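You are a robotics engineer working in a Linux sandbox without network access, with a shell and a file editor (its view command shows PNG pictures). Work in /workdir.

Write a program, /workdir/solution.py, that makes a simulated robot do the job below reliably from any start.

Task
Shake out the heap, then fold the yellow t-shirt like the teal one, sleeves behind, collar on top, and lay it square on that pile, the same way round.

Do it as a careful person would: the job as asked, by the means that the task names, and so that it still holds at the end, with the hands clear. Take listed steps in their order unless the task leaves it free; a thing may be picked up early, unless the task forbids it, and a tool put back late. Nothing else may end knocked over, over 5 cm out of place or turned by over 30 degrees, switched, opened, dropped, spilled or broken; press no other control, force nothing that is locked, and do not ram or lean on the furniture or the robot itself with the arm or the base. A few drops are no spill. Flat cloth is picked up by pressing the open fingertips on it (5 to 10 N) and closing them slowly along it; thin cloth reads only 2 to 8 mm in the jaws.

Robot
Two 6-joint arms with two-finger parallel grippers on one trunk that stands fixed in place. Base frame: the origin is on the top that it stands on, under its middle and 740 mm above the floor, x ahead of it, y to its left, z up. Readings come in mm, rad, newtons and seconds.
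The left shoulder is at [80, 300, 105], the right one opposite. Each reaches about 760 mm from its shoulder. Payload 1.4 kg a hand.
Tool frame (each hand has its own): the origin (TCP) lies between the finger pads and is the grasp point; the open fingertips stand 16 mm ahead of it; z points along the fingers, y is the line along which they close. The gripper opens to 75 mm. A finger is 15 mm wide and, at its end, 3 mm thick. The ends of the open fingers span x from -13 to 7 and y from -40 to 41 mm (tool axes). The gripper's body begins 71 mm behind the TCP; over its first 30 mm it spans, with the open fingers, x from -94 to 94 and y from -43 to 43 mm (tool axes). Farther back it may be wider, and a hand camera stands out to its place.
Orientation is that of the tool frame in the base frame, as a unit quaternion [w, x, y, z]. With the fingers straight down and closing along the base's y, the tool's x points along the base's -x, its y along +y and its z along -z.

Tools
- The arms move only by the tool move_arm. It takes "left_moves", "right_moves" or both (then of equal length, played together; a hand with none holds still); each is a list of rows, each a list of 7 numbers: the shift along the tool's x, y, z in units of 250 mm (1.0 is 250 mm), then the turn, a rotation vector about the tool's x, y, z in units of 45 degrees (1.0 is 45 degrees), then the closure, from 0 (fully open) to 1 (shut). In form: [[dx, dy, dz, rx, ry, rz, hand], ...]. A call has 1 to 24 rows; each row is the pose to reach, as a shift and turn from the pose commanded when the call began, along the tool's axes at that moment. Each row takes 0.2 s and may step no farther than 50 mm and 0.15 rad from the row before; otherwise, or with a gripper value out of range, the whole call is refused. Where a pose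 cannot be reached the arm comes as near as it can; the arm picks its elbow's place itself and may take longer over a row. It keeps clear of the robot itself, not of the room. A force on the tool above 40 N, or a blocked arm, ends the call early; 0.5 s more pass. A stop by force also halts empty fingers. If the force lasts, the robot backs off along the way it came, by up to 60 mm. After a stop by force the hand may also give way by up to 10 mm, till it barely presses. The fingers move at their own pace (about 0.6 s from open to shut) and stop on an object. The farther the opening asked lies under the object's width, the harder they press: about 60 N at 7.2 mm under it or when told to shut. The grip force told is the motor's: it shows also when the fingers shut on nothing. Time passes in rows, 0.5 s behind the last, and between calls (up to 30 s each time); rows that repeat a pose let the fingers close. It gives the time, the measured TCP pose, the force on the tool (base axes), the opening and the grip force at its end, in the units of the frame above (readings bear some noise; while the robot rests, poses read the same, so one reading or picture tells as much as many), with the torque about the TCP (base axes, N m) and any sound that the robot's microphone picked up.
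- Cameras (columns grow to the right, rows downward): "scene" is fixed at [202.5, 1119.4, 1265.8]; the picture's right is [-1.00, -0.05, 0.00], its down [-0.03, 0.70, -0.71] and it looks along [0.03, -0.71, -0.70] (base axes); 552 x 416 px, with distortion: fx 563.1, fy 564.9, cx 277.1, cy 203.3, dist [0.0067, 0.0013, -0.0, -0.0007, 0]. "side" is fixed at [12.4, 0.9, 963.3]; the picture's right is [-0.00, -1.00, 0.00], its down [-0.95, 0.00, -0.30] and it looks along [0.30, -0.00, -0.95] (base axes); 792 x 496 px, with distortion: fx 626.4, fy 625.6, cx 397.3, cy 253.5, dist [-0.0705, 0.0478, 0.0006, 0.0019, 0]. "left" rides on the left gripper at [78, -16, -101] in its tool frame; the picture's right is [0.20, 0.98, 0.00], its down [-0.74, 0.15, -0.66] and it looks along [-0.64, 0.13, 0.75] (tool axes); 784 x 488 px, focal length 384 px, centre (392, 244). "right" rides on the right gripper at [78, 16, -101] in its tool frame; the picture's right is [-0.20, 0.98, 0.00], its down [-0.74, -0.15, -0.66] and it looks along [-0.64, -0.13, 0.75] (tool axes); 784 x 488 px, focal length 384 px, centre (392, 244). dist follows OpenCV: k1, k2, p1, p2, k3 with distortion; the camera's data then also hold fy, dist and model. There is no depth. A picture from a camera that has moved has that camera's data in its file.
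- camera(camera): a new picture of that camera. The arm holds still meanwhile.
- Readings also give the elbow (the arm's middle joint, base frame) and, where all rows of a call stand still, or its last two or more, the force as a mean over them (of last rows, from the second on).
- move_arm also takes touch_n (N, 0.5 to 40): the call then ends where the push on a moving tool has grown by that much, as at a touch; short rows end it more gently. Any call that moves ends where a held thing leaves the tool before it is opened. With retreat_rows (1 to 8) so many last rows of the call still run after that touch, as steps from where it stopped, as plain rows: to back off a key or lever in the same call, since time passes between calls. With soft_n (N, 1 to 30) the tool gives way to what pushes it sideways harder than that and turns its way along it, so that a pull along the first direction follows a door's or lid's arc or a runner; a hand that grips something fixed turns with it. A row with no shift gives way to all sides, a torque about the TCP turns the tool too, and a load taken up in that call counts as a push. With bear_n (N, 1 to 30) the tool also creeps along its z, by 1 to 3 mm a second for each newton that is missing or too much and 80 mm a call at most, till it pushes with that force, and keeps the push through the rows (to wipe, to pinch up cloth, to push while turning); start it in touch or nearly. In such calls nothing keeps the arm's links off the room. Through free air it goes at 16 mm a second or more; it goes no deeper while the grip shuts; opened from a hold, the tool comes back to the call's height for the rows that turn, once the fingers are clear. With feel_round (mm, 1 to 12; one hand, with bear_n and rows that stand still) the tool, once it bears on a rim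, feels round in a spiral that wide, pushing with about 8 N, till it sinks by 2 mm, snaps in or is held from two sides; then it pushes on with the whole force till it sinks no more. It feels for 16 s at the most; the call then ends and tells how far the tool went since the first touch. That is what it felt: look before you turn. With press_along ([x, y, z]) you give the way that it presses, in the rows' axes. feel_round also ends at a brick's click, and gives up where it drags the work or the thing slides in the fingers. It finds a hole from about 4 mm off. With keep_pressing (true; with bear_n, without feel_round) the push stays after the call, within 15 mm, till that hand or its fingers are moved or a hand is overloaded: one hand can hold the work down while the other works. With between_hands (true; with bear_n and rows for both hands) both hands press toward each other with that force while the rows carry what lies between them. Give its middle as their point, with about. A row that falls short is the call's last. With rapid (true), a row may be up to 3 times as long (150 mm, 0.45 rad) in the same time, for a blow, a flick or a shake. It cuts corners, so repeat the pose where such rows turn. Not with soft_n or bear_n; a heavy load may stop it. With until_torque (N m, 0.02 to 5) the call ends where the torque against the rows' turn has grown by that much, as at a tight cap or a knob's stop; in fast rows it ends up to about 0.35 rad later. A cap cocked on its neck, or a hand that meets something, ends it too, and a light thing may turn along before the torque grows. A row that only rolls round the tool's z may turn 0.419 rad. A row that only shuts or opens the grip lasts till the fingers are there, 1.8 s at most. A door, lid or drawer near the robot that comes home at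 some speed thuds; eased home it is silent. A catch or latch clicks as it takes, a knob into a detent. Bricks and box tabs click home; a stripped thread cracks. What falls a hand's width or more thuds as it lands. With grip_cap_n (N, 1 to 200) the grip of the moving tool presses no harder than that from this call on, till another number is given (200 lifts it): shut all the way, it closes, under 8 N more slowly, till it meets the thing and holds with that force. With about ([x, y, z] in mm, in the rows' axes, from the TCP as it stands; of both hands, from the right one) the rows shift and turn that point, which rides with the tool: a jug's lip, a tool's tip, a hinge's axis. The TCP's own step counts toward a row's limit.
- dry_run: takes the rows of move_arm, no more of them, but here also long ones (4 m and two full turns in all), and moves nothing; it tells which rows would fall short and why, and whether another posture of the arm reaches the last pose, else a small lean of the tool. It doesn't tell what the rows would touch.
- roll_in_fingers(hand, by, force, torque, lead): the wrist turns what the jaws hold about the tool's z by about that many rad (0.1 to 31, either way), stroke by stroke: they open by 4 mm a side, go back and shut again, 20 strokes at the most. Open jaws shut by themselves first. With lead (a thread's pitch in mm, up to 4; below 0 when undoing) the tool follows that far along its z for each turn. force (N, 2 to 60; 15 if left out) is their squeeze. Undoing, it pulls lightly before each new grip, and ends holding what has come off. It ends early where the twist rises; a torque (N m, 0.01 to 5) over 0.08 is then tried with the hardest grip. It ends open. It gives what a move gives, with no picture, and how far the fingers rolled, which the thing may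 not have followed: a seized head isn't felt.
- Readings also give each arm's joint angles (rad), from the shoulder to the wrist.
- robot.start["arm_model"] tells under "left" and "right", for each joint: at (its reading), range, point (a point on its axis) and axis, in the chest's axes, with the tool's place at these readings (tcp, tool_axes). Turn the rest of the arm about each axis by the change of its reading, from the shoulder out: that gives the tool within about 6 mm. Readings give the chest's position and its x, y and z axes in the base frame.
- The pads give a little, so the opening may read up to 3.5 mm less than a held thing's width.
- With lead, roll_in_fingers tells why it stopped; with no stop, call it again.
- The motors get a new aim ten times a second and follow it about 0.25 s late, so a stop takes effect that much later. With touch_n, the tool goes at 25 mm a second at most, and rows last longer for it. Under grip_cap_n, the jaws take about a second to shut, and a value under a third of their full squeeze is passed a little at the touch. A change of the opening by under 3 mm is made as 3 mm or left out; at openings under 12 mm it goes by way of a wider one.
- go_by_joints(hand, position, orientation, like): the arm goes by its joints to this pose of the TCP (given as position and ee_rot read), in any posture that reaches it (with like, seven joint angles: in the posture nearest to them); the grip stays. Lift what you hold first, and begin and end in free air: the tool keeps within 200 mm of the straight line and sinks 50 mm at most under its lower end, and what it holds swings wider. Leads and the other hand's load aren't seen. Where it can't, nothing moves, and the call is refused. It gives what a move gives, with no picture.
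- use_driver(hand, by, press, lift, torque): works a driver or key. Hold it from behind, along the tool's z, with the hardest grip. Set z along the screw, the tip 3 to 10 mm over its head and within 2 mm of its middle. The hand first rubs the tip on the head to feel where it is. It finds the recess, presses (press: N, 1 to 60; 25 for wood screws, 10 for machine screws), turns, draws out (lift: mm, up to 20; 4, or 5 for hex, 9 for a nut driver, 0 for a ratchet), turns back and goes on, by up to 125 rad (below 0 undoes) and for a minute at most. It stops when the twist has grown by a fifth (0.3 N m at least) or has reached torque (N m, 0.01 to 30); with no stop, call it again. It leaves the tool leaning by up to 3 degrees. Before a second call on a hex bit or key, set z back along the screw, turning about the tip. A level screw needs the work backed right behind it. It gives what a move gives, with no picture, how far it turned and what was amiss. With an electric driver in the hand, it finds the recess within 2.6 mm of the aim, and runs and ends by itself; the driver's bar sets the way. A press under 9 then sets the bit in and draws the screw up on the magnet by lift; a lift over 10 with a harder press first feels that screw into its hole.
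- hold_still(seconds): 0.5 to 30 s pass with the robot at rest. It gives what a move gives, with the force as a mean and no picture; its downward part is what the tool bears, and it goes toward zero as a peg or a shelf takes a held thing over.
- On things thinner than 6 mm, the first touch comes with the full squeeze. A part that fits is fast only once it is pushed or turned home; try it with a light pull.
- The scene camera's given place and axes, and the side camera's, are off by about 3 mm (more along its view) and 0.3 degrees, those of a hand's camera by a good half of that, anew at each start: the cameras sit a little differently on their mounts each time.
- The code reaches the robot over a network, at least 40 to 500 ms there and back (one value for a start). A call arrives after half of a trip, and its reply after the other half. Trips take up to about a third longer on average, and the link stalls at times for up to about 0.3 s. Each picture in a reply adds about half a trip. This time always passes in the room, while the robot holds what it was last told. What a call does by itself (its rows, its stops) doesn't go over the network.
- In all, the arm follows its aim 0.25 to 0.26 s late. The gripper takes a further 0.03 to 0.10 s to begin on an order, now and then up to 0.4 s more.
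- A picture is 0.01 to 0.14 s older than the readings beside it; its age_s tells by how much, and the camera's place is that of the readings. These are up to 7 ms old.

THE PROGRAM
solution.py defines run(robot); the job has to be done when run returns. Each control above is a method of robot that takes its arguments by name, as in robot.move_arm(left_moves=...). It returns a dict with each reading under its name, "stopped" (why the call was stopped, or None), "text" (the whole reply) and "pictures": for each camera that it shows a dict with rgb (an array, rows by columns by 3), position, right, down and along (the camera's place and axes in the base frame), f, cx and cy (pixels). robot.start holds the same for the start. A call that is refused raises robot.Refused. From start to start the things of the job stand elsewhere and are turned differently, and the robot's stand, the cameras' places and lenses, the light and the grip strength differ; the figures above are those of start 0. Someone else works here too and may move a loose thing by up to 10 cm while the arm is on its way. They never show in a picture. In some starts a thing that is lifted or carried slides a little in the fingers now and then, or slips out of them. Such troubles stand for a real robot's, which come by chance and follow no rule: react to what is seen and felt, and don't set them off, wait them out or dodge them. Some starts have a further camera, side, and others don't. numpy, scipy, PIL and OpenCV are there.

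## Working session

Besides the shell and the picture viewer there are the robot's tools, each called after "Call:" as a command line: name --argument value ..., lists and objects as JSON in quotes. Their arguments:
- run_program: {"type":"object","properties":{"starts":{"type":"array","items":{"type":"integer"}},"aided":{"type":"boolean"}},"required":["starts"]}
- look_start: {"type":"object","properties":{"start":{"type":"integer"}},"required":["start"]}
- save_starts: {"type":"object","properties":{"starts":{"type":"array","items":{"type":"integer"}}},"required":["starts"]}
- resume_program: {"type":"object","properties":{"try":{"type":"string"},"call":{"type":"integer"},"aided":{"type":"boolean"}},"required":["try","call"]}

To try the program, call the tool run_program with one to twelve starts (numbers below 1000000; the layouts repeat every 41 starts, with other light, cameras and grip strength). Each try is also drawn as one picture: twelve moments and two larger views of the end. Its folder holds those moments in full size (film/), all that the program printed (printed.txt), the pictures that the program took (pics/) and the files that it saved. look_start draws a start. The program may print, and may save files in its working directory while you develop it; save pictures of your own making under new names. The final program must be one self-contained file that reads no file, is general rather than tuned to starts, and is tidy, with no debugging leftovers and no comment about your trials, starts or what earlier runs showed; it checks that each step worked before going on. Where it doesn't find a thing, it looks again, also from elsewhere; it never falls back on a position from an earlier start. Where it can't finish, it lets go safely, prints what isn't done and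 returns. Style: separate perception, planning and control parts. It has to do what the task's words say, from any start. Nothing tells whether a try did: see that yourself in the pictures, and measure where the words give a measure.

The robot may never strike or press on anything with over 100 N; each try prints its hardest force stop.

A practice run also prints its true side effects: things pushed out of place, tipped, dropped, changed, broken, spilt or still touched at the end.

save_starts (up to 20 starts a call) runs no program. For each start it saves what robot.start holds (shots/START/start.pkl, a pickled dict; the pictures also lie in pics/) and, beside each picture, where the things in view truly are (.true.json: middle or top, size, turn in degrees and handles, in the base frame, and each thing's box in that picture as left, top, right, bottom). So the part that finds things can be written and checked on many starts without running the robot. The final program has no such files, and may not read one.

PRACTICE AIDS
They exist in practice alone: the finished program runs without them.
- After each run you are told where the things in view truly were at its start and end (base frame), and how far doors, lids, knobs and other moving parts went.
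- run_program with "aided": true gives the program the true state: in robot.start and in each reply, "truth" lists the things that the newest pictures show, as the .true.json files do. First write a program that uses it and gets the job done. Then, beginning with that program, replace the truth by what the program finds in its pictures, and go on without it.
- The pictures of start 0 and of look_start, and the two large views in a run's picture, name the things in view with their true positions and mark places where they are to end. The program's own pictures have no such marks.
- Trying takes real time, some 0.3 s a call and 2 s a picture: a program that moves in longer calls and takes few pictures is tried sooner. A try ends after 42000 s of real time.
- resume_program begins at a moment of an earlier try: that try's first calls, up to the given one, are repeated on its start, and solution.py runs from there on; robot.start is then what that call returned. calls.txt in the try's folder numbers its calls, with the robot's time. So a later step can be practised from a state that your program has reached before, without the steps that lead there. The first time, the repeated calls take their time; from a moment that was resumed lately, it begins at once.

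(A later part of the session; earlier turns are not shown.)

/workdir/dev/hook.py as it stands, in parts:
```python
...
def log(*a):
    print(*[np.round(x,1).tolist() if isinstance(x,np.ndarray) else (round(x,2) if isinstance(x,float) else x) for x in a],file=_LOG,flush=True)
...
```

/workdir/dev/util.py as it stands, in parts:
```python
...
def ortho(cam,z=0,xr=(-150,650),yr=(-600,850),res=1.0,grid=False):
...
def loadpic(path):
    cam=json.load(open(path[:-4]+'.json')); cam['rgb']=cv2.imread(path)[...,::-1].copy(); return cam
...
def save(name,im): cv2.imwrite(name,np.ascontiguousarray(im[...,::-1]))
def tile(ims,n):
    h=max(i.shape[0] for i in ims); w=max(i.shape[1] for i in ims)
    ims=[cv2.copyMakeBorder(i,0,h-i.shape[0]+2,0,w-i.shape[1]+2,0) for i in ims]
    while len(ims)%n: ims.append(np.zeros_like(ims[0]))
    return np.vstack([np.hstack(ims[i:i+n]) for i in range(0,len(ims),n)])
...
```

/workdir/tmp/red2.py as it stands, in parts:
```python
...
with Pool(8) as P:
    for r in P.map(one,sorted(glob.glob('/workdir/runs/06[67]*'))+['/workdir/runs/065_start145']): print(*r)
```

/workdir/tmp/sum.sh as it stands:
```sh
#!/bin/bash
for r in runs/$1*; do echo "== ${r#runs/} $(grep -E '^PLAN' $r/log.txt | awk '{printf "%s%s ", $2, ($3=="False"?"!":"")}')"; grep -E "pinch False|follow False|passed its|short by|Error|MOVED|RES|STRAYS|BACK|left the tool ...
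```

Call:
run_program --starts '[26259,829,104982,428,431,434,439,443,444,445,447,450]' --aided true

```text
start 26259: the program ran to its end; ended at 575 s after 270 calls; force stops 0; side effects: none; picture: runs/068_start26259/film.png
truly, at the start (base frame, mm): yellow t-shirt middle [333.0, -121.0, 32.0], its own corners (two of the hem, then the upper outer ends) [[254.0, -125.0, 1.0], [326.0, -116.0, 1.0], [382.0, -219.0, 1.0], [278.0, -44.0, 1.0]], the middle of its top edge [417.0, -143.0, 5.0], 20% lying open; folded red t-shirt middle [218.0, 528.0, 10.0], turned 109.0 degrees; folded teal t-shirt middle [216.0, 532.0, 31.0], turned 112.0 degrees
truly, at the end (base frame, mm): yellow t-shirt middle [232.0, 537.0, 54.0], its own corners (two of the hem, then the upper outer ends) [[175.0, 444.0, 46.0], [133.0, 551.0, 46.0], [238.0, 551.0, 46.0], [190.0, 505.0, 55.0]], the middle of its top edge [123.0, 475.0, 43.0], 29% lying open; folded red t-shirt middle [227.0, 529.0, 10.0], turned 116.0 degrees
The yellow t-shirt lies folded on the pile.

start 829: the program ran to its end; ended at 2241 s after 948 calls; force stops 0; side effects: none; picture: runs/068_start829/film.png
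truly, at the start (base frame, mm): yellow t-shirt middle [333.0, -221.0, 32.0], its own corners (two of the hem, then the upper outer ends) [[254.0, -225.0, 1.0], [326.0, -216.0, 1.0], [382.0, -319.0, 1.0], [278.0, -144.0, 1.0]], the middle of its top edge [417.0, -243.0, 5.0], 20% lying open; folded teal t-shirt middle [284.0, 352.0, 31.0], turned 119.0 degrees; folded red t-shirt middle [288.0, 353.0, 10.0], turned 117.0 degrees
truly, at the end (base frame, mm): yellow t-shirt middle [300.0, 370.0, 54.0], its own corners (two of the hem, then the upper outer ends) [[251.0, 269.0, 46.0], [210.0, 380.0, 51.0], [252.0, 326.0, 65.0], [277.0, 374.0, 57.0]], the middle of its top edge [199.0, 306.0, 44.0], 28% lying open; folded teal t-shirt middle [295.0, 358.0, 31.0], turned 127.0 degrees; folded red t-shirt middle [301.0, 358.0, 10.0], turned 125.0 degrees; linen press plug middle [-172.0, 500.0, 220.0], turned -90.0 degrees; iron cord middle [-226.0, 550.0, 176.0]
Not done: the yellow t-shirt doesn't lie neatly on the pile (the attempts are used up).

start 104982: the program ran to its end; ended at 547 s after 241 calls; force stops 0; side effects: none; picture: runs/068_start104982/film.png
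truly, at the start (base frame, mm): yellow t-shirt middle [327.0, -239.0, 32.0], its own corners (two of the hem, then the upper outer ends) [[406.0, -235.0, 1.0], [334.0, -244.0, 1.0], [278.0, -141.0, 1.0], [382.0, -316.0, 1.0]], the middle of its top edge [243.0, -217.0, 5.0], 21% lying open; folded teal t-shirt middle [337.0, 322.0, 31.0], turned 117.0 degrees; folded red t-shirt middle [340.0, 322.0, 10.0], turned 114.0 degrees
truly, at the end (base frame, mm): yellow t-shirt middle [355.0, 309.0, 53.0], its own corners (two of the hem, then the upper outer ends) [[288.0, 225.0, 44.0], [272.0, 356.0, 47.0], [341.0, 317.0, 52.0], [286.0, 273.0, 54.0]], the middle of its top edge [228.0, 283.0, 43.0], 30% lying open; folded teal t-shirt middle [338.0, 316.0, 31.0], turned 100.0 degrees; folded red t-shirt middle [337.0, 301.0, 10.0], turned 96.0 degrees; iron cord middle [-226.0, 550.0, 176.0]
The yellow t-shirt lies folded on the pile.

start 428: the program ran to its end; ended at 683 s after 303 calls; force stops 0; side effects: none; picture: runs/068_start428/film.png
truly, at the start (base frame, mm): yellow t-shirt middle [333.0, -121.0, 32.0], its own corners (two of the hem, then the upper outer ends) [[254.0, -125.0, 1.0], [326.0, -116.0, 1.0], [382.0, -219.0, 1.0], [278.0, -44.0, 1.0]], the middle of its top edge [417.0, -143.0, 5.0], 20% lying open; folded red t-shirt middle [222.0, 562.0, 10.0], turned 77.0 degrees; folded teal t-shirt middle [220.0, 561.0, 31.0], turned 79.0 degrees
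truly, at the end (base frame, mm): yellow t-shirt middle [241.0, 570.0, 54.0], its own corners (two of the hem, then the upper outer ends) [[153.0, 502.0, 44.0], [160.0, 657.0, 50.0], [196.0, 619.0, 51.0], [184.0, 582.0, 57.0]], the middle of its top edge [120.0, 575.0, 43.0], 30% lying open; folded teal t-shirt middle [226.0, 570.0, 31.0], turned 87.0 degrees; folded red t-shirt middle [224.0, 564.0, 10.0], turned 84.0 degrees; iron cord middle [-226.0, 650.0, 176.0]; linen press cord middle [-246.0, 508.0, 134.0]
The yellow t-shirt lies folded on the pile.

start 431: the program ran to its end; ended at 874 s after 391 calls; force stops 0; side effects: child pile was pushed out of place; picture: runs/068_start431/film.png
truly, at the start (base frame, mm): yellow t-shirt middle [327.0, -239.0, 32.0], its own corners (two of the hem, then the upper outer ends) [[406.0, -235.0, 1.0], [334.0, -244.0, 1.0], [278.0, -141.0, 1.0], [382.0, -316.0, 1.0]], the middle of its top edge [243.0, -217.0, 5.0], 21% lying open; folded teal t-shirt middle [287.0, 423.0, 31.0], turned 71.0 degrees; folded red t-shirt middle [289.0, 417.0, 10.0], turned 69.0 degrees
truly, at the end (base frame, mm): yellow t-shirt middle [289.0, 329.0, 54.0], its own corners (two of the hem, then the upper outer ends) [[172.0, 326.0, 50.0], [235.0, 419.0, 46.0], [291.0, 315.0, 66.0], [250.0, 343.0, 57.0]], the middle of its top edge [185.0, 381.0, 43.0], 28% lying open; folded red t-shirt middle [283.0, 323.0, 10.0], turned 73.0 degrees
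Not done: the pile is not back in its place (pushing doesn't bring it there).

start 434: the program ran to its end; ended at 596 s after 278 calls; force stops 0; side effects: none; picture: runs/068_start434/film.png
truly, at the start (base frame, mm): yellow t-shirt middle [333.0, -221.0, 32.0], its own corners (two of the hem, then the upper outer ends) [[254.0, -225.0, 1.0], [326.0, -216.0, 1.0], [382.0, -319.0, 1.0], [278.0, -144.0, 1.0]], the middle of its top edge [417.0, -243.0, 5.0], 20% lying open; folded teal t-shirt middle [284.0, 406.0, 31.0], turned 65.0 degrees; folded red t-shirt middle [286.0, 397.0, 10.0], turned 62.0 degrees
truly, at the end (base frame, mm): yellow t-shirt middle [289.0, 397.0, 53.0], its own corners (two of the hem, then the upper outer ends) [[182.0, 346.0, 30.0], [247.0, 514.0, 50.0], [242.0, 436.0, 60.0], [259.0, 413.0, 52.0]], the middle of its top edge [178.0, 444.0, 43.0], 31% lying open; folded teal t-shirt middle [285.0, 408.0, 31.0], turned 64.0 degrees; folded red t-shirt middle [282.0, 390.0, 10.0], turned 64.0 degrees
The yellow t-shirt lies folded on the pile.

start 439: the program ran to its end; ended at 551 s after 268 calls; force stops 0; side effects: none; picture: runs/068_start439/film.png
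truly, at the start (base frame, mm): yellow t-shirt middle [333.0, -121.0, 32.0], its own corners (two of the hem, then the upper outer ends) [[254.0, -125.0, 1.0], [326.0, -116.0, 1.0], [382.0, -219.0, 1.0], [278.0, -44.0, 1.0]], the middle of its top edge [417.0, -143.0, 5.0], 20% lying open; folded teal t-shirt middle [224.0, 482.0, 31.0], turned 103.0 degrees; folded red t-shirt middle [225.0, 472.0, 10.0], turned 100.0 degrees
truly, at the end (base frame, mm): yellow t-shirt middle [241.0, 495.0, 54.0], its own corners (two of the hem, then the upper outer ends) [[186.0, 399.0, 46.0], [133.0, 535.0, 48.0], [174.0, 524.0, 55.0], [193.0, 498.0, 46.0]], the middle of its top edge [128.0, 450.0, 43.0], 29% lying open; folded teal t-shirt middle [230.0, 489.0, 31.0], turned 110.0 degrees; folded red t-shirt middle [231.0, 477.0, 10.0], turned 109.0 degrees; linen press cord middle [-246.0, 508.0, 134.0]
The yellow t-shirt lies folded on the pile.

start 443: the program ran to its end; ended at 751 s after 306 calls; force stops 0; side effects: none; picture: runs/068_start443/film.png
truly, at the start (base frame, mm): yellow t-shirt middle [327.0, -139.0, 32.0], its own corners (two of the hem, then the upper outer ends) [[406.0, -135.0, 1.0], [334.0, -144.0, 1.0], [278.0, -41.0, 1.0], [382.0, -216.0, 1.0]], the middle of its top edge [243.0, -117.0, 5.0], 21% lying open; folded red t-shirt middle [205.0, 560.0, 10.0], turned 91.0 degrees; folded teal t-shirt middle [205.0, 565.0, 31.0], turned 93.0 degrees
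truly, at the end (base frame, mm): yellow t-shirt middle [225.0, 550.0, 55.0], its own corners (two of the hem, then the upper outer ends) [[144.0, 504.0, 46.0], [130.0, 602.0, 45.0], [198.0, 560.0, 62.0], [166.0, 555.0, 51.0]], the middle of its top edge [105.0, 538.0, 43.0], 28% lying open; folded teal t-shirt middle [213.0, 547.0, 31.0], turned 94.0 degrees; folded red t-shirt middle [208.0, 536.0, 10.0], turned 92.0 degrees; linen press plug middle [-172.0, 600.0, 220.0], turned -90.0 degrees; iron plug middle [-172.0, 600.0, 340.0], turned -90.0 degrees; iron cord middle [-226.0, 650.0, 176.0]
The yellow t-shirt lies folded on the pile.

start 444: the program ran to its end; ended at 2245 s after 969 calls; force stops 0; side effects: none; picture: runs/068_start444/film.png
truly, at the start (base frame, mm): yellow t-shirt middle [327.0, -139.0, 32.0], its own corners (two of the hem, then the upper outer ends) [[406.0, -135.0, 1.0], [334.0, -144.0, 1.0], [278.0, -41.0, 1.0], [382.0, -216.0, 1.0]], the middle of its top edge [243.0, -117.0, 5.0], 21% lying open; folded red t-shirt middle [232.0, 532.0, 10.0], turned 70.0 degrees; folded teal t-shirt middle [230.0, 536.0, 31.0], turned 73.0 degrees
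truly, at the end (base frame, mm): yellow t-shirt middle [249.0, 545.0, 54.0], its own corners (two of the hem, then the upper outer ends) [[136.0, 505.0, 46.0], [161.0, 629.0, 46.0], [201.0, 564.0, 57.0], [238.0, 508.0, 53.0]], the middle of its top edge [136.0, 571.0, 43.0], 28% lying open; folded teal t-shirt middle [240.0, 558.0, 31.0], turned 74.0 degrees; folded red t-shirt middle [235.0, 553.0, 10.0], turned 74.0 degrees
The yellow t-shirt lies folded on the pile.

start 445: the program ran to its end; ended at 569 s after 275 calls; force stops 0; side effects: none; picture: runs/068_start445/film.png
truly, at the start (base frame, mm): yellow t-shirt middle [333.0, -121.0, 32.0], its own corners (two of the hem, then the upper outer ends) [[254.0, -125.0, 1.0], [326.0, -116.0, 1.0], [382.0, -219.0, 1.0], [278.0, -44.0, 1.0]], the middle of its top edge [417.0, -143.0, 5.0], 20% lying open; folded red t-shirt middle [217.0, 516.0, 10.0], turned 75.0 degrees; folded teal t-shirt middle [215.0, 517.0, 31.0], turned 77.0 degrees
truly, at the end (base frame, mm): yellow t-shirt middle [245.0, 514.0, 53.0], its own corners (two of the hem, then the upper outer ends) [[136.0, 483.0, 46.0], [175.0, 612.0, 58.0], [206.0, 560.0, 58.0], [210.0, 543.0, 55.0]], the middle of its top edge [129.0, 527.0, 43.0], 28% lying open; folded teal t-shirt middle [224.0, 522.0, 31.0], turned 82.0 degrees; folded red t-shirt middle [222.0, 519.0, 10.0], turned 79.0 degrees; linen press cord middle [-246.0, 508.0, 134.0]
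The yellow t-shirt lies folded on the pile.

start 447: the program ran to its end; ended at 600 s after 256 calls; force stops 0; side effects: none; picture: runs/068_start447/film.png
truly, at the start (base frame, mm): yellow t-shirt middle [333.0, -121.0, 32.0], its own corners (two of the hem, then the upper outer ends) [[254.0, -125.0, 1.0], [326.0, -116.0, 1.0], [382.0, -219.0, 1.0], [278.0, -44.0, 1.0]], the middle of its top edge [417.0, -143.0, 5.0], 20% lying open; folded red t-shirt middle [204.0, 522.0, 10.0], turned 101.0 degrees; folded teal t-shirt middle [203.0, 531.0, 31.0], turned 104.0 degrees
truly, at the end (base frame, mm): yellow t-shirt middle [232.0, 545.0, 54.0], its own corners (two of the hem, then the upper outer ends) [[154.0, 446.0, 53.0], [129.0, 567.0, 43.0], [207.0, 594.0, 54.0], [192.0, 541.0, 67.0]], the middle of its top edge [128.0, 499.0, 43.0], 28% lying open; folded teal t-shirt middle [217.0, 536.0, 31.0], turned 108.0 degrees; folded red t-shirt middle [215.0, 526.0, 10.0], turned 106.0 degrees; iron cord middle [-226.0, 650.0, 176.0]; linen press cord middle [-246.0, 508.0, 134.0]
The yellow t-shirt lies folded on the pile.

start 450: the program ran to its end; ended at 684 s after 281 calls; force stops 0; side effects: none; picture: runs/068_start450/film.png
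truly, at the start (base frame, mm): yellow t-shirt middle [327.0, -139.0, 32.0], its own corners (two of the hem, then the upper outer ends) [[406.0, -135.0, 1.0], [334.0, -144.0, 1.0], [278.0, -41.0, 1.0], [382.0, -216.0, 1.0]], the middle of its top edge [243.0, -117.0, 5.0], 21% lying open; folded teal t-shirt middle [229.0, 481.0, 31.0], turned 82.0 degrees; folded red t-shirt middle [231.0, 484.0, 10.0], turned 80.0 degrees
truly, at the end (base frame, mm): yellow t-shirt middle [257.0, 488.0, 55.0], its own corners (two of the hem, then the upper outer ends) [[168.0, 428.0, 46.0], [163.0, 542.0, 46.0], [268.0, 497.0, 53.0], [199.0, 480.0, 57.0]], the middle of its top edge [135.0, 491.0, 43.0], 28% lying open; folded teal t-shirt middle [240.0, 484.0, 31.0], turned 91.0 degrees; folded red t-shirt middle [236.0, 479.0, 10.0], turned 88.0 degrees
The yellow t-shirt lies folded on the pile.
```

```bash
cd /workdir && cat tmp/sum.sh; for s in 431 829 444; do echo "=== $s"; grep -E "^(PLAN|RES|BACK|STRAYS|STROKE|GLIDE|box|pile|TRUE|Trace|MOVED)" runs/068_start$s/log.txt | sed -E 's/^PLAN ([a-z ]+) True.*/PLAN \1/' | cut -c1-170 | awk '/^PLAN/{printf "%s; ", substr($0,6); next}{print}' | grep -v "^TRUE" | tail -70; done
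```

```text
#!/bin/bash
for r in runs/$1*; do echo "== ${r#runs/} $(grep -E '^PLAN' $r/log.txt | awk '{printf "%s%s ", $2, ($3=="False"?"!":"")}')"; grep -E "pinch False|follow False|passed its|short by|Error|MOVED|RES|STRAYS|BACK|left the tool" $r/log.txt | sed -E 's/real [0-9]+ move_arm//; s/the force on the tool passed its limit at/F/; s/\(the readings.*//; s/out of reach, approached as far as the arm can//' | cut -c1-${2:-190} | head -${3:-5}; done
=== 431
drag; ends; ends; hem; hem; corner; sleeve; corner; sleeve; box mid [338.0, 16.0] up 0 L 423 W 177 over 3 [170, 177, 178, 175, 172]
half; box mid [451.0, 14.0] up 0 L 207 W 182 over 3 [185, 184, 179, 168, 168]
fetch; box mid [302.0, -49.0] up -0 L 213 W 178 over 4 [180, 179, 175, 169, 165]
pile mid [312.0, 436.0] up 73 L 229 W 189 over 0
STROKE draw from (312, 436, -107) to ('l', 408, 160, 0) goal (408, 160, 0)
pile mid [404.0, 156.0] up 101 L 229 W 189 over 0
STROKE draw from (404, 156, -79) to ('l', 408, 160, 0) goal (408, 160, 0)
pile mid [400.0, 158.0] up 117 L 229 W 189 over 0
STROKE draw from (400, 158, -63) to ('l', 408, 160, 0) goal (408, 160, 0)
pile mid [389.0, 157.0] up 123 L 229 W 189 over 0
STROKE draw from (389, 157, -57) to ('l', 408, 160, 0) goal (408, 160, 0)
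pile mid [383.0, 131.0] up -152 L 229 W 189 over 0
STROKE draw from (383, 131, 28) to ('l', 408, 160, 0) goal (408, 160, 0)
pile mid [410.0, 166.0] up -163 L 229 W 189 over 0
STROKE draw from (410, 166, 17) to ('l', 408, 160, 0) goal (408, 160, 0)
pile mid [409.0, 170.0] up -169 L 229 W 189 over 0
STROKE draw from (409, 170, 11) to ('l', 408, 160, 0) goal (408, 160, 0)
pile mid [408.0, 167.0] up -169 L 229 W 189 over 0
STROKE draw from (408, 167, 11) to ('l', 408, 160, 0) goal (408, 160, 0)
pile mid [409.0, 170.0] up -169 L 229 W 189 over 0
STROKE draw from (409, 170, 11) to ('l', 408, 160, 0) goal (408, 160, 0)
pile mid [409.0, 170.0] up -169 L 229 W 189 over 0
STROKE draw from (409, 170, 11) to ('l', 408, 160, 0) goal (408, 160, 0)
box mid [291.0, -78.0] up 0 L 211 W 174 over 5 [180, 176, 163, 156, 157]
lay; TRUE []
press; pat; TRUE []
box mid [409.0, 162.0] up -164 L 228 W 184 over 5 [177, 177, 184, 189, 175]
box mid [409.0, 162.0] up -164 L 228 W 184 over 5 [177, 177, 184, 189, 175]
STRAYS 13.33 pile (409, 170, 11) edges [2.0, 5.0, 2.0, 10.0]
RES True
STROKE push from (409, 170, 11) to ('r', 339, 262, 7) goal (312, 436, -107)
GLIDE r -2 lean 38 7 of 7 9/-1 12/-2 9/-1 3/2 4/3 4/0 5/-1 5/-1
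pile mid [360.0, 265.0] up -177 L 229 W 189 over 0
STROKE push from (360, 265, 3) to ('l', 262, 259, 3) goal (312, 436, -107)
GLIDE l 0 lean 0 7 of 7 15/-1 1/0 6/2 6/1 9/1 9/0 8/0 14/0
pile mid [263.0, 266.0] up -179 L 229 W 189 over 0
STROKE push from (263, 266, 1) to ('l', 286, 375, -41) goal (312, 436, -107)
GLIDE l 2 lean 32 5 of 7 4/-1 9/-0 10/2 13/4 14/5 18/7
pile mid [283.0, 340.0] up 147 L 229 W 189 over 0
STROKE push from (283, 340, -33) to ('l', 365, 409, -83) goal (312, 436, -107)
pile mid [283.0, 340.0] up 147 L 229 W 189 over 0
STROKE push from (283, 340, -33) to ('l', 365, 409, -83) goal (312, 436, -107)
pile mid [283.0, 340.0] up 147 L 229 W 189 over 0
STROKE push from (283, 340, -33) to ('l', 365, 409, -83) goal (312, 436, -107)
pile mid [283.0, 340.0] up 147 L 229 W 189 over 0
STROKE push from (283, 340, -33) to ('l', 365, 409, -83) goal (312, 436, -107)
pile mid [283.0, 340.0] up 147 L 229 W 189 over 0
BACK False mid [283.0, 340.0] up 147 L 229 W 189 over 0 mid [312.0, 436.0] up 73 L 229 W 189 over 5
Traceback (most recent call last):
STROKE push from (283, 340, -33) to ('l', 365, 409, -83) goal (312, 436, -107)
pile mid [283.0, 340.0] up 147 L 229 W 189 over 0
STROKE push from (283, 340, -33) to ('l', 365, 409, -83) goal (312, 436, -107)
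pile mid [283.0, 340.0] up 147 L 229 W 189 over 0
STROKE push from (283, 340, -33) to ('l', 365, 409, -83) goal (312, 436, -107)
pile mid [283.0, 340.0] up 147 L 229 W 189 over 0
STROKE push from (283, 340, -33) to ('l', 365, 409, -83) goal (312, 436, -107)
pile mid [283.0, 340.0] up 147 L 229 W 189 over 0
BACK False mid [283.0, 340.0] up 147 L 229 W 189 over 0 mid [312.0, 436.0] up 73 L 229 W 189 over 5
=== 829
drag; ends; ends; hem; hem; corner; sleeve; corner; sleeve; box mid [340.0, -5.0] up 0 L 425 W 177 over 3 [173, 175, 176, 174, 168]
half; box mid [448.0, -4.0] up 0 L 205 W 180 over 6 [183, 179, 180, 177, 178]
fetch; box mid [296.0, -45.0] up 1 L 217 W 174 over 8 [179, 175, 172, 171, 166]
pile None
pile mid [310.0, 360.0] up -140 L 229 W 189 over 0
STROKE draw from (310, 360, 40) to ('l', 408, 160, 0) goal (408, 160, 0)
pile mid [376.0, 173.0] up -166 L 229 W 189 over 0
STROKE draw from (376, 173, 14) to ('l', 408, 160, 0) goal (408, 160, 0)
pile mid [404.0, 165.0] up -174 L 229 W 189 over 0
box mid [296.0, -44.0] up 1 L 218 W 173 over 9 [180, 174, 172, 170, 167]
lay; TRUE []
press; pat; TRUE []
box mid [403.0, 149.0] up -175 L 238 W 161 over 2 [1, 0, 0, 1, 1]
RES False
take off; TRUE []
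pile mid [405.0, 164.0] up -173 L 229 W 189 over 0
STROKE draw from (405, 164, 7) to ('l', 291, 357, 31) goal (291, 357, 31)
pile None
pile mid [309.0, 363.0] up -143 L 229 W 189 over 0
drag; ends; ends; hem; corner; sleeve; corner; sleeve; box mid [340.0, -0.0] up 0 L 418 W 177 over 3 [171, 174, 177, 175, 170]
half; box mid [446.0, 2.0] up 3 L 209 W 180 over 3 [180, 180, 179, 177, 178]
fetch; box mid [308.0, -47.0] up 0 L 217 W 177 over 3 [176, 176, 177, 172, 175]
pile None
pile mid [311.0, 360.0] up -139 L 229 W 189 over 0
STROKE draw from (311, 360, 41) to ('l', 408, 160, 0) goal (408, 160, 0)
pile mid [383.0, 171.0] up -169 L 229 W 189 over 0
STROKE draw from (383, 171, 11) to ('l', 408, 160, 0) goal (408, 160, 0)
pile mid [402.0, 165.0] up -177 L 229 W 189 over 0
box mid [308.0, -47.0] up 0 L 218 W 177 over 3 [174, 177, 177, 173, 175]
lay; TRUE []
press; pat; TRUE []
box mid [398.0, 148.0] up -178 L 233 W 153 over 2 [0, 0, 1, 0, 9]
RES False
take off; TRUE []
pile mid [403.0, 165.0] up -176 L 229 W 189 over 0
STROKE draw from (403, 165, 4) to ('l', 291, 357, 31) goal (291, 357, 31)
pile None
pile mid [307.0, 358.0] up -140 L 229 W 189 over 0
drag; drag; ends; drag; ends; ends; hem; corner; sleeve; corner; sleeve; box mid [345.0, 5.0] up 4 L 420 W 169 over 2 [166, 169, 171, 169, 166]
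half; box mid [454.0, 11.0] up 5 L 207 W 174 over 1 [176, 174, 174, 169, 166]
fetch; box mid [307.0, -45.0] up 2 L 221 W 170 over 3 [173, 172, 170, 165, 161]
pile None
pile mid [307.0, 359.0] up -141 L 229 W 189 over 0
STROKE draw from (307, 359, 39) to ('l', 408, 160, 0) goal (408, 160, 0)
pile mid [381.0, 168.0] up -170 L 229 W 189 over 0
STROKE draw from (381, 168, 10) to ('l', 408, 160, 0) goal (408, 160, 0)
pile mid [402.0, 167.0] up -177 L 229 W 189 over 0
box mid [307.0, -45.0] up 2 L 220 W 170 over 3 [173, 172, 170, 165, 161]
lay; TRUE []
press; pat; TRUE []
box mid [400.0, 156.0] up 180 L 235 W 148 over 4 [0, 1, 2, 1, 11]
RES False
Traceback (most recent call last):
STROKE push from (402, 167, 3) to ('r', 343, 269, 6) goal (291, 357, 31)
GLIDE r -2 lean 38 6 of 7 5/-0 14/-0 9/1 11/1 14/2 17/3 14/1
pile mid [384.0, 242.0] up -178 L 229 W 189 over 0
STROKE push from (384, 242, 2) to ('l', 334, 241, 2) goal (291, 357, 31)
GLIDE l 1 lean 4 5 of 5 19/0 3/1 4/1 5/1 7/0 15/-1
pile mid [334.0, 244.0] up -178 L 229 W 189 over 0
STROKE push from (334, 244, 2) to ('l', 291, 357, 39) goal (291, 357, 31)
GLIDE l 1 lean 32 6 of 8 3/-1 4/0 9/1 12/-0 15/0 17/4 14/-1
pile None
pile mid [331.0, 310.0] up -160 L 229 W 189 over 0
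STROKE push from (331, 310, 20) to ('l', 296, 357, 39) goal (291, 357, 31)
GLIDE l 1 lean 26 5 of 5 5/-2 7/1 7/0 7/-1 8/-1 20/-0
pile None
pile mid [303.0, 360.0] up -143 L 229 W 189 over 0
pile None
pile mid [303.0, 360.0] up -143 L 229 W 189 over 0
BACK True mid [303.0, 360.0] up -143 L 229 W 189 over 0 mid [291.0, 357.0] up -149 L 229 W 189 over 0
=== 444
pile mid [397.0, 155.0] up 180 L 229 W 189 over 0
box mid [289.0, -51.0] up 0 L 212 W 170 over 3 [168, 169, 168, 167, 166]
lay; TRUE []
press; pat; TRUE []
box mid [399.0, 145.0] up -179 L 233 W 188 over 8 [179, 183, 189, 196, 165]
box mid [399.0, 145.0] up -179 L 233 W 188 over 8 [179, 183, 189, 196, 165]
STRAYS 26.61 pile (397, 155, 0) edges [-1.0, 9.0, -5.0, 10.0]
RES False
take off; TRUE []
pile mid [397.0, 156.0] up 180 L 229 W 189 over 0
STROKE draw from (397, 156, 0) to ('l', 229, 544, -15) goal (229, 544, -15)
pile None
pile mid [235.0, 551.0] up 165 L 229 W 189 over 0
drag; drag; drag; ends; ends; ends; drag; ends; ends; ends; drag; ends; ends; ends; hem; drag; ends; hem; corner; sleeve; corner; sleeve; box mid [347.0, 8.0] up 4 L 416 W 170 over 3 [164, 169, 172, 170, 170]
half; box mid [458.0, 13.0] up 5 L 203 W 176 over 1 [173, 174, 176, 175, 175]
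fetch; box mid [288.0, -49.0] up 0 L 214 W 172 over 4 [171, 172, 174, 172, 169]
pile None
pile mid [235.0, 551.0] up 165 L 229 W 189 over 0
STROKE draw from (235, 551, -15) to ('l', 408, 160, 0) goal (408, 160, 0)
pile mid [396.0, 155.0] up -180 L 229 W 189 over 0
box mid [288.0, -49.0] up 0 L 213 W 172 over 3 [171, 172, 174, 172, 168]
lay; TRUE []
press; pat; TRUE []
box mid [399.0, 146.0] up -176 L 231 W 181 over 3 [173, 178, 178, 177, 158]
box mid [399.0, 146.0] up -176 L 231 W 181 over 3 [173, 178, 178, 177, 158]
STRAYS 24.74 pile (396, 155, 0) edges [-1.0, 5.0, -3.0, 13.0]
RES False
take off; TRUE []
pile mid [397.0, 155.0] up -179 L 229 W 189 over 0
STROKE draw from (397, 155, 1) to ('l', 229, 544, -15) goal (229, 544, -15)
pile None
pile mid [232.0, 558.0] up 164 L 229 W 189 over 0
drag; ends; ends; ends; drag; ends; ends; hem; drag; ends; ends; hem; corner; sleeve; corner; sleeve; box mid [345.0, 3.0] up 3 L 423 W 175 over 4 [173, 175, 176, 171, 170]
half; box mid [457.0, 8.0] up 1 L 211 W 175 over 2 [175, 175, 175, 172, 169]
fetch; box mid [294.0, -47.0] up 4 L 209 W 171 over 3 [169, 169, 172, 168, 167]
pile None
pile mid [232.0, 558.0] up 164 L 229 W 189 over 0
STROKE draw from (232, 558, -16) to ('l', 408, 160, 0) goal (408, 160, 0)
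pile mid [401.0, 147.0] up -178 L 229 W 189 over 0
box mid [294.0, -47.0] up 4 L 210 W 171 over 2 [169, 169, 172, 169, 170]
lay; TRUE []
press; pat; TRUE []
box mid [400.0, 136.0] up -174 L 226 W 187 over 5 [173, 177, 186, 192, 191]
box mid [400.0, 136.0] up -174 L 226 W 187 over 5 [173, 177, 186, 192, 191]
STRAYS 13.85 pile (401, 147, 2) edges [0.0, 10.0, 3.0, 12.0]
RES True
STROKE push from (401, 147, 2) to ('r', 327, 263, 7) goal (229, 544, -15)
GLIDE r -4 lean 32 6 of 8 3/1 14/1 11/-0 12/1 15/2 17/3 17/4
pile mid [381.0, 222.0] up -179 L 229 W 189 over 0
STROKE push from (381, 222, 1) to ('r', 347, 275, 7) goal (229, 544, -15)
GLIDE r -3 lean 38 6 of 6 2/-2 17/-0 11/0 13/1 15/3 17/3 15/4
pile mid [369.0, 280.0] up -177 L 229 W 189 over 0
STROKE push from (369, 280, 3) to ('l', 258, 274, 3) goal (229, 544, -15)
GLIDE l -4 lean 0 7 of 7 17/-1 3/0 6/1 7/1 7/2 7/1 8/0 16/-1
pile mid [264.0, 273.0] up -177 L 229 W 189 over 0
STROKE push from (264, 273, 3) to ('l', 242, 412, -2) goal (229, 544, -15)
GLIDE l 0 lean 32 8 of 8 4/-1 9/0 10/1 13/2 14/5 15/9 16/9 15/12 6/-1
pile mid [272.0, 408.0] up 172 L 229 W 189 over 0
STROKE push from (272, 408, -8) to ('l', 271, 538, -7) goal (229, 544, -15)
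GLIDE l 0 lean 32 8 of 8 6/-1 9/0 9/0 11/0 12/3 13/3 14/5 15/4 7/-1
pile None
pile mid [294.0, 550.0] up 167 L 229 W 189 over 0
STROKE push from (294, 550, -13) to ('l', 235, 564, -13) goal (229, 544, -15)
GLIDE l -3 lean 8 6 of 6 16/-1 1/1 6/-0 6/0 6/-1 7/-0 18/-0
pile None
pile mid [240.0, 567.0] up 165 L 229 W 189 over 0
STROKE push from (240, 567, -15) to None goal (229, 544, -15)
pile None
pile mid [241.0, 567.0] up 166 L 229 W 189 over 0
BACK True mid [240.0, 567.0] up 165 L 229 W 189 over 0 mid [229.0, 544.0] up 165 L 229 W 189 over 0
```

```bash
cd /workdir && grep -nE "^(pile|fit FOLDED|STRAYS|RES)|cam (side|left)" runs/068_start431/log.txt | cut -c1-110 | sed -n '45,75p'; ls runs/068_start431/pics | head -80 | tr '\n' ' '; grep -n -A12 "STROKE push from (283, 340" runs/068_start431/log.txt | head -30 | cut -c1-260
```

```text
262:#164 t=None cam side open=0.25 top=48.0 own=[[389, -90, 5], [384, -59, 4], [268, -87, 11], [308, -78, 22]]
265:fit FOLDED 0.43 [400.3, 157.7] 117
266:pile mid [400.0, 158.0] up 117 L 229 W 189 over 0
276:#172 t=None cam side open=0.25 top=48.0 own=[[389, -90, 5], [384, -59, 4], [268, -87, 11], [308, -78, 22]]
279:#175 t=None cam side open=0.25 top=48.0 own=[[389, -90, 5], [384, -59, 4], [268, -87, 11], [308, -78, 22]]
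282:fit FOLDED 0.43 [389.1, 156.8] 123
283:pile mid [389.0, 157.0] up 123 L 229 W 189 over 0
293:#183 t=None cam side open=0.25 top=48.0 own=[[389, -90, 5], [385, -59, 4], [268, -87, 11], [308, -78, 22]]
296:#186 t=None cam side open=0.25 top=48.0 own=[[389, -90, 5], [385, -59, 4], [268, -87, 11], [308, -78, 22]]
299:fit FOLDED 0.85 [383.4, 130.6] -152
300:pile mid [383.0, 131.0] up -152 L 229 W 189 over 0
310:#194 t=None cam side open=0.25 top=48.0 own=[[389, -90, 5], [384, -58, 4], [268, -87, 11], [308, -78, 22]]
313:#197 t=None cam side open=0.25 top=48.0 own=[[389, -90, 5], [384, -58, 4], [268, -87, 11], [308, -78, 22]]
316:fit FOLDED 1.0 [410.0, 166.5] -163
317:pile mid [410.0, 166.0] up -163 L 229 W 189 over 0
326:#204 t=None cam side open=0.25 top=48.0 own=[[389, -90, 5], [384, -58, 4], [268, -87, 11], [308, -78, 22]]
329:#207 t=None cam side open=0.25 top=48.0 own=[[389, -90, 5], [384, -58, 4], [268, -87, 11], [308, -78, 22]]
332:fit FOLDED 1.0 [409.5, 170.2] -169
333:pile mid [409.0, 170.0] up -169 L 229 W 189 over 0
342:#214 t=None cam side open=0.25 top=48.0 own=[[389, -90, 5], [384, -58, 4], [268, -87, 11], [308, -78, 22]]
345:#217 t=None cam side open=0.25 top=48.0 own=[[389, -90, 5], [384, -58, 4], [268, -87, 11], [308, -78, 22]]
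348:fit FOLDED 1.0 [408.0, 167.3] -169
349:pile mid [408.0, 167.0] up -169 L 229 W 189 over 0
358:#224 t=None cam side open=0.25 top=48.0 own=[[389, -90, 5], [384, -58, 4], [268, -87, 11], [308, -78, 22]]
361:#227 t=None cam side open=0.25 top=48.0 own=[[389, -90, 5], [384, -58, 4], [268, -87, 11], [308, -78, 22]]
364:fit FOLDED 1.0 [408.9, 169.5] -169
365:pile mid [409.0, 170.0] up -169 L 229 W 189 over 0
374:#234 t=None cam side open=0.25 top=48.0 own=[[389, -90, 5], [384, -58, 4], [268, -87, 11], [308, -78, 22]]
377:#237 t=None cam side open=0.25 top=48.0 own=[[389, -90, 5], [384, -58, 4], [268, -87, 11], [308, -78, 22]]
380:fit FOLDED 1.0 [409.0, 169.6] -169
381:pile mid [409.0, 170.0] up -169 L 229 W 189 over 0
000_left.json 000_left.png 000_right.json 000_right.png 000_scene.json 000_scene.png 000_side.json 000_side.png 004_side.json 004_side.png 008_left.json 008_left.png 011_left.json 011_left.png 013_left.json 013_left.png 017_left.json 017_left.png 021_side.json 021_side.png 025_right.json 025_right.png 028_right.json 028_right.png 030_right.json 030_right.png 034_right.json 034_right.png 038_side.json 038_side.png 041_side.json 041_side.png 050_side.json 050_side.png 052_side.json 052_side.png 065_side.json 065_side.png 067_side.json 067_side.png 079_side.json 079_side.png 082_side.json 082_side.png 092_side.json 092_side.png 096_side.json 096_side.png 106_side.json 106_side.png 108_side.json 108_side.png 110_side.json 110_side.png 116_side.json 116_side.png 124_side.json 124_side.png 127_side.json 127_side.png 132_side.json 132_side.png 143_side.json 143_side.png 146_side.json 146_side.png 156_side.json 156_side.png 159_side.json 159_side.png 167_side.json 167_side.png 170_side.json 170_side.png 173_side.json 173_side.png 184_side.json 184_side.png 187_side.json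 187_side.png 503:STROKE push from (283, 340, -33) to ('l', 365, 409, -83) goal (312, 436, -107)
504-#320 t=745.3 real 2 move_arm n=10 | l [177, 242, 137] gap 75.0/0 F [1, 0, 2] 
505-#321 t=746.4 real 1 move_arm n=8 | l [175, 243, 88] gap 75.0/0 F [1, 1, 2]  left hand out of reach, approached as far as the arm can: row 2 (row 2: the arm would meet the robot's body; short by 11.0 mm and 0.017 rad)
506-feel False {'l': 1.7}
507-#322 t=748.0 real 1 move_arm n=3 | l [176, 240, 182] gap 75.0/0 F [2, 2, 2] stopped in row 3 (left hand): the arm was blocked; the commanded pose is now the measured one the left forearm leant on something, up to 23 N
508-#323 t=751.9 real 2 move_arm n=16 | l [210, -107, 204] gap 75.0/0 F [0, 3, -2] | r [193, -541, 234] gap 75.0/0 F [0, 1, 0]  the left forearm leant on something, up to 5 N
509-#324 t=None cam side open=0.28 top=76.0 own=[[172, 326, 50], [235, 419, 46], [291, 315, 66], [250, 343, 57]] neck=[185, 381, 43]
510-#325 t=756.5 real 2 move_arm n=18 | l [278, 504, 232] gap 75.0/0 F [0, 0, 0] | r [193, -540, 234] gap 75.0/0 F [-1, 0, 1] 
511-#326 t=757.8 real 1 move_arm n=3 | l [186, 545, 236] gap 75.0/0 F [1, 0, 0] | r [193, -540, 234] gap 75.0/0 F [0, -1, 0] 
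512-#327 t=758.7 real 0 go_by_joints n=0 | l [186, 543, 234] gap 75.0/0 F [0, 1, 1] 
513-#328 t=None cam side open=0.28 top=76.0 own=[[172, 326, 50], [235, 419, 46], [291, 315, 66], [250, 343, 57]] neck=[185, 381, 43]
514-LOOK
515-TRUE [('teal', [285.0, 340.0], -31), ('red', [283.0, 323.0], -17)]
--
518:STROKE push from (283, 340, -33) to ('l', 365, 409, -83) goal (312, 436, -107)
519-#329 t=761.9 real 1 move_arm n=10 | l [175, 243, 136] gap 75.0/0 F [0, 0, 2] 
520-#330 t=763.2 real 1 move_arm n=8 | l [170, 243, 96] gap 75.0/0 F [1, 1, 0]  left hand out of reach, approached as far as the arm can: row 2 (row 2: the arm would meet the robot's body; short by 22.0 mm and 0.052 rad)
521-feel False {'l': 1.7}
522-#331 t=764.7 real 1 move_arm n=4 | l [174, 245, 157] gap 75.0/0 F [2, 1, 1] stopped in row 4 (left hand): the arm was blocked; the commanded pose is now the measured one the left forearm leant on something, up to 13 N
523-#332 t=768.6 real 2 move_arm n=16 | l [223, -80, 197] gap 75.0/0 F [0, 1, -1] | r [193, -540, 234] gap 75.0/0 F [0, 1, -1] 
524-#333 t=769.5 real 0 move_arm n=1 | l [210, -107, 199] gap 75.0/0 F [-1, 4, -2] | r [193, -540, 234] gap 75.0/0 F [1, 1, 0] 
525-#334 t=None cam side open=0.28 top=76.0 own=[[172, 326, 50], [235, 419, 46], [291, 315, 66], [250, 343, 57]] neck=[185, 381, 43]
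526-#335 t=774.1 real 2 move_arm n=18 | l [280, 503, 228] gap 75.0/0 F [2, 1, 1] | r [193, -540, 234] gap 75.0/0 F [-1, 1, 0] 
527-#336 t=775.4 real 1 move_arm n=3 | l [191, 543, 234] gap 75.0/0 F [1, 1, 0] | r [193, -540, 234] gap 75.0/0 F [0, 0, -1] 
528-#337 t=776.3 real 0 go_by_joints n=0 | l [188, 542, 233] gap 75.0/0 F [1, -1, -1] 
529-#338 t=None cam side open=0.28 top=76.0 own=[[172, 326, 50], [235, 419, 46], [291, 315, 66], [250, 343, 57]] neck=[185, 381, 43]
530-LOOK
--
534:STROKE push from (283, 340, -33) to ('l', 365, 409, -83) goal (312, 436, -107)
535-#339 t=779.9 real 2 move_arm n=10 | l [173, 242, 139] gap 75.0/0 F [0, 0, 2] 
```

```bash
cd /workdir && grep -B8 "^STRAYS" runs/068_start444/log.txt | grep -E "cam side|STRAYS" | cut -c1-250; cat tmp/laytrue.py; cat tmp/end3.py
```

```text
#179 t=None cam side open=0.28 top=75.0 own=[[318, 65, 46], [334, 204, 49], [431, 144, 61], [386, 159, 58]] neck=[297, 129, 43]
#182 t=None cam side open=0.28 top=75.0 own=[[318, 65, 46], [334, 204, 49], [431, 144, 61], [386, 159, 58]] neck=[297, 129, 43]
STRAYS 26.61 pile (397, 155, 0) edges [-1.0, 9.0, -5.0, 10.0]
#536 t=None cam side open=0.27 top=77.0 own=[[323, 80, 47], [325, 189, 46], [422, 111, 57], [389, 175, 61]] neck=[295, 133, 43]
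#539 t=None cam side open=0.27 top=77.0 own=[[323, 80, 47], [325, 189, 46], [422, 111, 57], [389, 175, 61]] neck=[295, 133, 43]
STRAYS 24.74 pile (396, 155, 0) edges [-1.0, 5.0, -3.0, 13.0]
#825 t=None cam side open=0.28 top=76.0 own=[[315, 66, 47], [306, 191, 46], [362, 140, 57], [413, 95, 53]] neck=[297, 129, 43]
#828 t=None cam side open=0.28 top=76.0 own=[[315, 66, 47], [306, 191, 46], [362, 140, 57], [413, 95, 53]] neck=[297, 129, 43]
STRAYS 13.85 pile (401, 147, 2) edges [0.0, 10.0, 3.0, 12.0]
import sys,pickle,re; sys.path[:0]=['/workdir/tmp','/workdir/dev']
from sol import *
import view
st=pickle.load(open('/workdir/shots/0/start.pkl','rb')); chest=np.array(st['chest position'])
for r in view.runs(sys.argv[1]):
    T=open(r+'/log.txt').read(); L=T.split('\n')
    cal=[(eval(m[1]),eval(m[2])) for m in re.finditer(r'CAL \S+ (\[.*?\]) at (\[.*?\])',T)][:2]
    models={h:Arm(st['arm_model'][h],chest) for h in HANDS}
    arms={h:models[h].corrected(np.radians(c[0][:6]),np.array(c[0][6:])) for h,c in zip(HANDS,cal)}
    m=re.search(r'STRAYS \S+ pile \((\S+), (\S+), (\S+)\)',T); x,y,a=map(float,m.groups()); pile=Box(np.array([x,y]),-direction(deg(a)),229,189)
    i=[k for k,l in enumerate(L) if l.startswith('PLAN lay')][0]
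    R=[re.findall(r'\| [lr] (\[.*?\])',l) for l in L[i:i+9] if 'move_arm' in l]
    out=[]
    for row in R[1:4]:
        P=[]
        for h,p in zip(HANDS,row):
            p=np.array(eval(p),float); ax=arms[h].abreast(SIDE[h],p,-pile.up).axes
            q=arms[h].pose_for(models[h],Pose(p,ax)); t=p+(p-q.position); P.append(t+16*ax[:,2])
        d=P[1]-P[0]; mid=(P[0]+P[1])/2
        out.append(f"R-L along {d[:2]@-pile.up:4.0f} z {d[2]:4.0f} lat {(mid[:2]-pile.middle)@-pile.across:4.0f} z {mid[2]:.0f}")
    b=re.findall(r'box mid \S+ \S+ up (\S+)',T[T.index('PLAN pat'):])[0]
    print(r[-3:],f'rot {wrap(deg(float(b)-180-a))*57.3:3.0f} |',' | '.join(out), re.findall(r'feel True (.*)','\n'.join(L[i:i+6]))[0])
import sys; sys.path.insert(0,'/workdir/dev')
from view import *
ims=[]
for r in runs(sys.argv[1]):
    S=shots(r); L=open(r+'/log.txt').read()
    k=[i for i,o in enumerate(S) if o['plan'].startswith('pat') and o['kind']=='LOOK']
    m=re.search(r'STRAYS \S+ pile \((\S+), (\S+), (\S+)\)',L)
    if not k or not m: continue
    o=dict(S[k[0]],own=None); res=0.85; xr,yr=(240,550),(10,320)
    im=draw(o,res,xr=xr,yr=yr,z=54); x,y,a=map(float,m.groups()); a=np.radians(a); R=np.array([[np.cos(a),np.sin(a)],[-np.sin(a),np.cos(a)]])
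    P=np.array([[1,1],[1,-1],[-1,-1],[-1,1]])*[114.5,94.5]@R+[x,y]
    cv2.polylines(im,[np.int32(np.c_[(yr[1]-P[:,1])/res,(xr[1]-P[:,0])/res])],True,(255,0,255),1,cv2.LINE_AA); ims.append(im)
save('/workdir/tmp/a.png',tile(ims,4))
```

```bash
cd /workdir && cat > tmp/v1.py <<'E'
import sys; sys.path.insert(0,'/workdir/dev')
from util import *
ims=[]
for f,z in [a.split(':') for a in sys.argv[2:]]:
    g=glob.glob('/workdir/runs/'+f)[0]
    xr,yr,res=eval(sys.argv[1])
    im=ortho(loadpic(g),z=float(z),xr=xr,yr=yr,res=res).copy(); cv2.putText(im,g.split('start')[1].replace('/pics/',' ')[:-4],(2,12),0,0.45,(255,0,255),1,cv2.LINE_AA); ims.append(im)
save('/workdir/tmp/a.png',tile(ims,4))
E
ls runs/068_start444/pics | grep side | sed -n '20,34p' | tr '\n' ' '; grep -nE "^(pile|fit FOLDED)" runs/068_start431/log.txt | head -12; grep -n "cam side" runs/068_start431/log.txt | awk '{print $1}' | sed -n '14,24p' | tr '\n' ' '; python3 - <<'E'
import glob
for d in ('068_start444','068_start431'):
    F=sorted(glob.glob('/workdir/runs/'+d+'/pics/*_side.png'))[1:]
    L=[l for l in open('/workdir/runs/'+d+'/log.txt') if 'cam side' in l or l.startswith(('STRAYS','pile'))]
    k=0
    for l in L:
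        if 'cam side' in l: k+=1
        elif l.startswith('STRAYS') or d.endswith('431'): print(d,F[k-2][-12:],F[k-1][-12:],l.strip()[:40])
E
```

```text
080_side.png 084_side.json 084_side.png 094_side.json 094_side.png 096_side.json 096_side.png 099_side.json 099_side.png 1008_side.json 1008_side.png 1011_side.json 1011_side.png 1022_side.json 1022_side.png 223:fit FOLDED 0.33 [292.2, 420.0] -16
224:fit FOLDED 0.34 [312.2, 436.2] 73
225:fit FOLDED 0.34 [312.2, 436.2] 73
226:fit FOLDED 0.38 [284.3, 421.2] 162
227:fit FOLDED 0.38 [284.3, 421.2] 162
228:fit FOLDED 0.32 [310.0, 429.4] -110
229:fit FOLDED 0.32 [310.0, 429.4] -110
230:fit FOLDED 0.35 [291.9, 423.5] -21
231:pile mid [312.0, 436.0] up 73 L 229 W 189 over 0
248:fit FOLDED 0.43 [403.9, 156.0] 101
249:pile mid [404.0, 156.0] up 101 L 229 W 189 over 0
265:fit FOLDED 0.43 [400.3, 157.7] 117
128:#84 133:#86 142:#91 152:#98 157:#100 166:#105 179:#114 185:#117 196:#125 202:#128 212:#135 068_start444 190_side.png 193_side.png STRAYS 26.61 pile (397, 155, 0) edges [-
068_start444 571_side.png 574_side.png STRAYS 24.74 pile (396, 155, 0) edges [-
068_start444 868_side.png 871_side.png STRAYS 13.85 pile (401, 147, 2) edges [0
068_start431 170_side.png 173_side.png pile mid [312.0, 436.0] up 73 L 229 W 18
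068_start431 184_side.png 187_side.png pile mid [404.0, 156.0] up 101 L 229 W 1
068_start431 196_side.png 199_side.png pile mid [400.0, 158.0] up 117 L 229 W 1
068_start431 208_side.png 212_side.png pile mid [389.0, 157.0] up 123 L 229 W 1
068_start431 221_side.png 224_side.png pile mid [383.0, 131.0] up -152 L 229 W 
068_start431 233_side.png 236_side.png pile mid [410.0, 166.0] up -163 L 229 W 
068_start431 244_side.png 247_side.png pile mid [409.0, 170.0] up -169 L 229 W 
068_start431 255_side.png 258_side.png pile mid [408.0, 167.0] up -169 L 229 W 
068_start431 265_side.png 269_side.png pile mid [409.0, 170.0] up -169 L 229 W 
068_start431 276_side.png 279_side.png pile mid [409.0, 170.0] up -169 L 229 W 
068_start431 309_side.png 312_side.png STRAYS 13.33 pile (409, 170, 11) edges [
068_start431 329_side.png 332_side.png pile mid [360.0, 265.0] up -177 L 229 W 
068_start431 346_side.png 350_side.png pile mid [263.0, 266.0] up -179 L 229 W 
068_start431 362_side.png 366_side.png pile mid [283.0, 340.0] up 147 L 229 W 1
068_start431 371_side.png 376_side.png pile mid [283.0, 340.0] up 147 L 229 W 1
068_start431 382_side.png 386_side.png pile mid [283.0, 340.0] up 147 L 229 W 1
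068_start431 391_side.png 395_side.png pile mid [283.0, 340.0] up 147 L 229 W 1
068_start431 399_side.png 402_side.png pile mid [283.0, 340.0] up 147 L 229 W 1
068_start431 409_side.png 413_side.png pile mid [283.0, 340.0] up 147 L 229 W 1
068_start431 419_side.png 424_side.png pile mid [283.0, 340.0] up 147 L 229 W 1
068_start431 430_side.png 434_side.png pile mid [283.0, 340.0] up 147 L 229 W 1
068_start431 437_side.png 440_side.png pile mid [283.0, 340.0] up 147 L 229 W 1
```

```bash
cd /workdir && python3 tmp/v1.py "(100,550),(20,600),1.5" 068_start431/pics/170_side.png:36 068_start431/pics/173_side.png:36 068_start431/pics/187_side.png:36 068_start431/pics/366_side.png:58 068_start444/pics/193_side.png:58 068_start444/pics/574_side.png:58 068_start444/pics/871_side.png:58 "068_start829/pics/$(ls runs/068_start829/pics | grep side.png | sed -n 29p)":58
```

```text
(no output)
```

View /workdir/tmp/a.png

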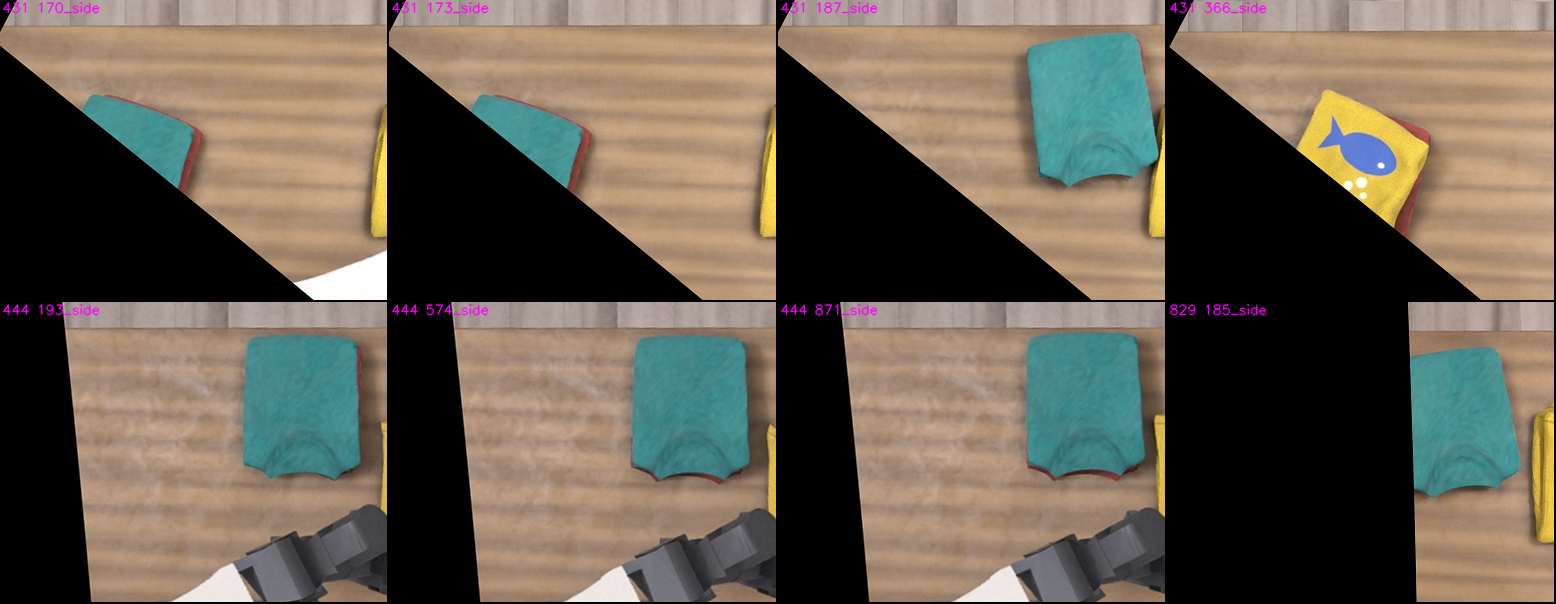

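```bash
cd /workdir && python3 - <<'E' > tmp/args.txt
import glob,os
d='068_start444'
F=sorted(glob.glob('/workdir/runs/'+d+'/pics/*_side.png'),key=lambda f:int(os.path.basename(f).split('_')[0]))[1:]
L=[l for l in open('/workdir/runs/'+d+'/log.txt') if 'cam side' in l or l.startswith(('STRAYS','pile'))]
k=0
for l in L:
    if 'cam side' in l: k+=1
    elif l.startswith('STRAYS'):
        for j,z in ((-6,20),(-5,36),(-3,58),(-1,58)): print(F[k+j].split('runs/')[1]+f':{z}')
E
python3 tmp/v1.py "(150,550),(-170,300),1.25" $(cat tmp/args.txt)
```

```text
(no output)
```

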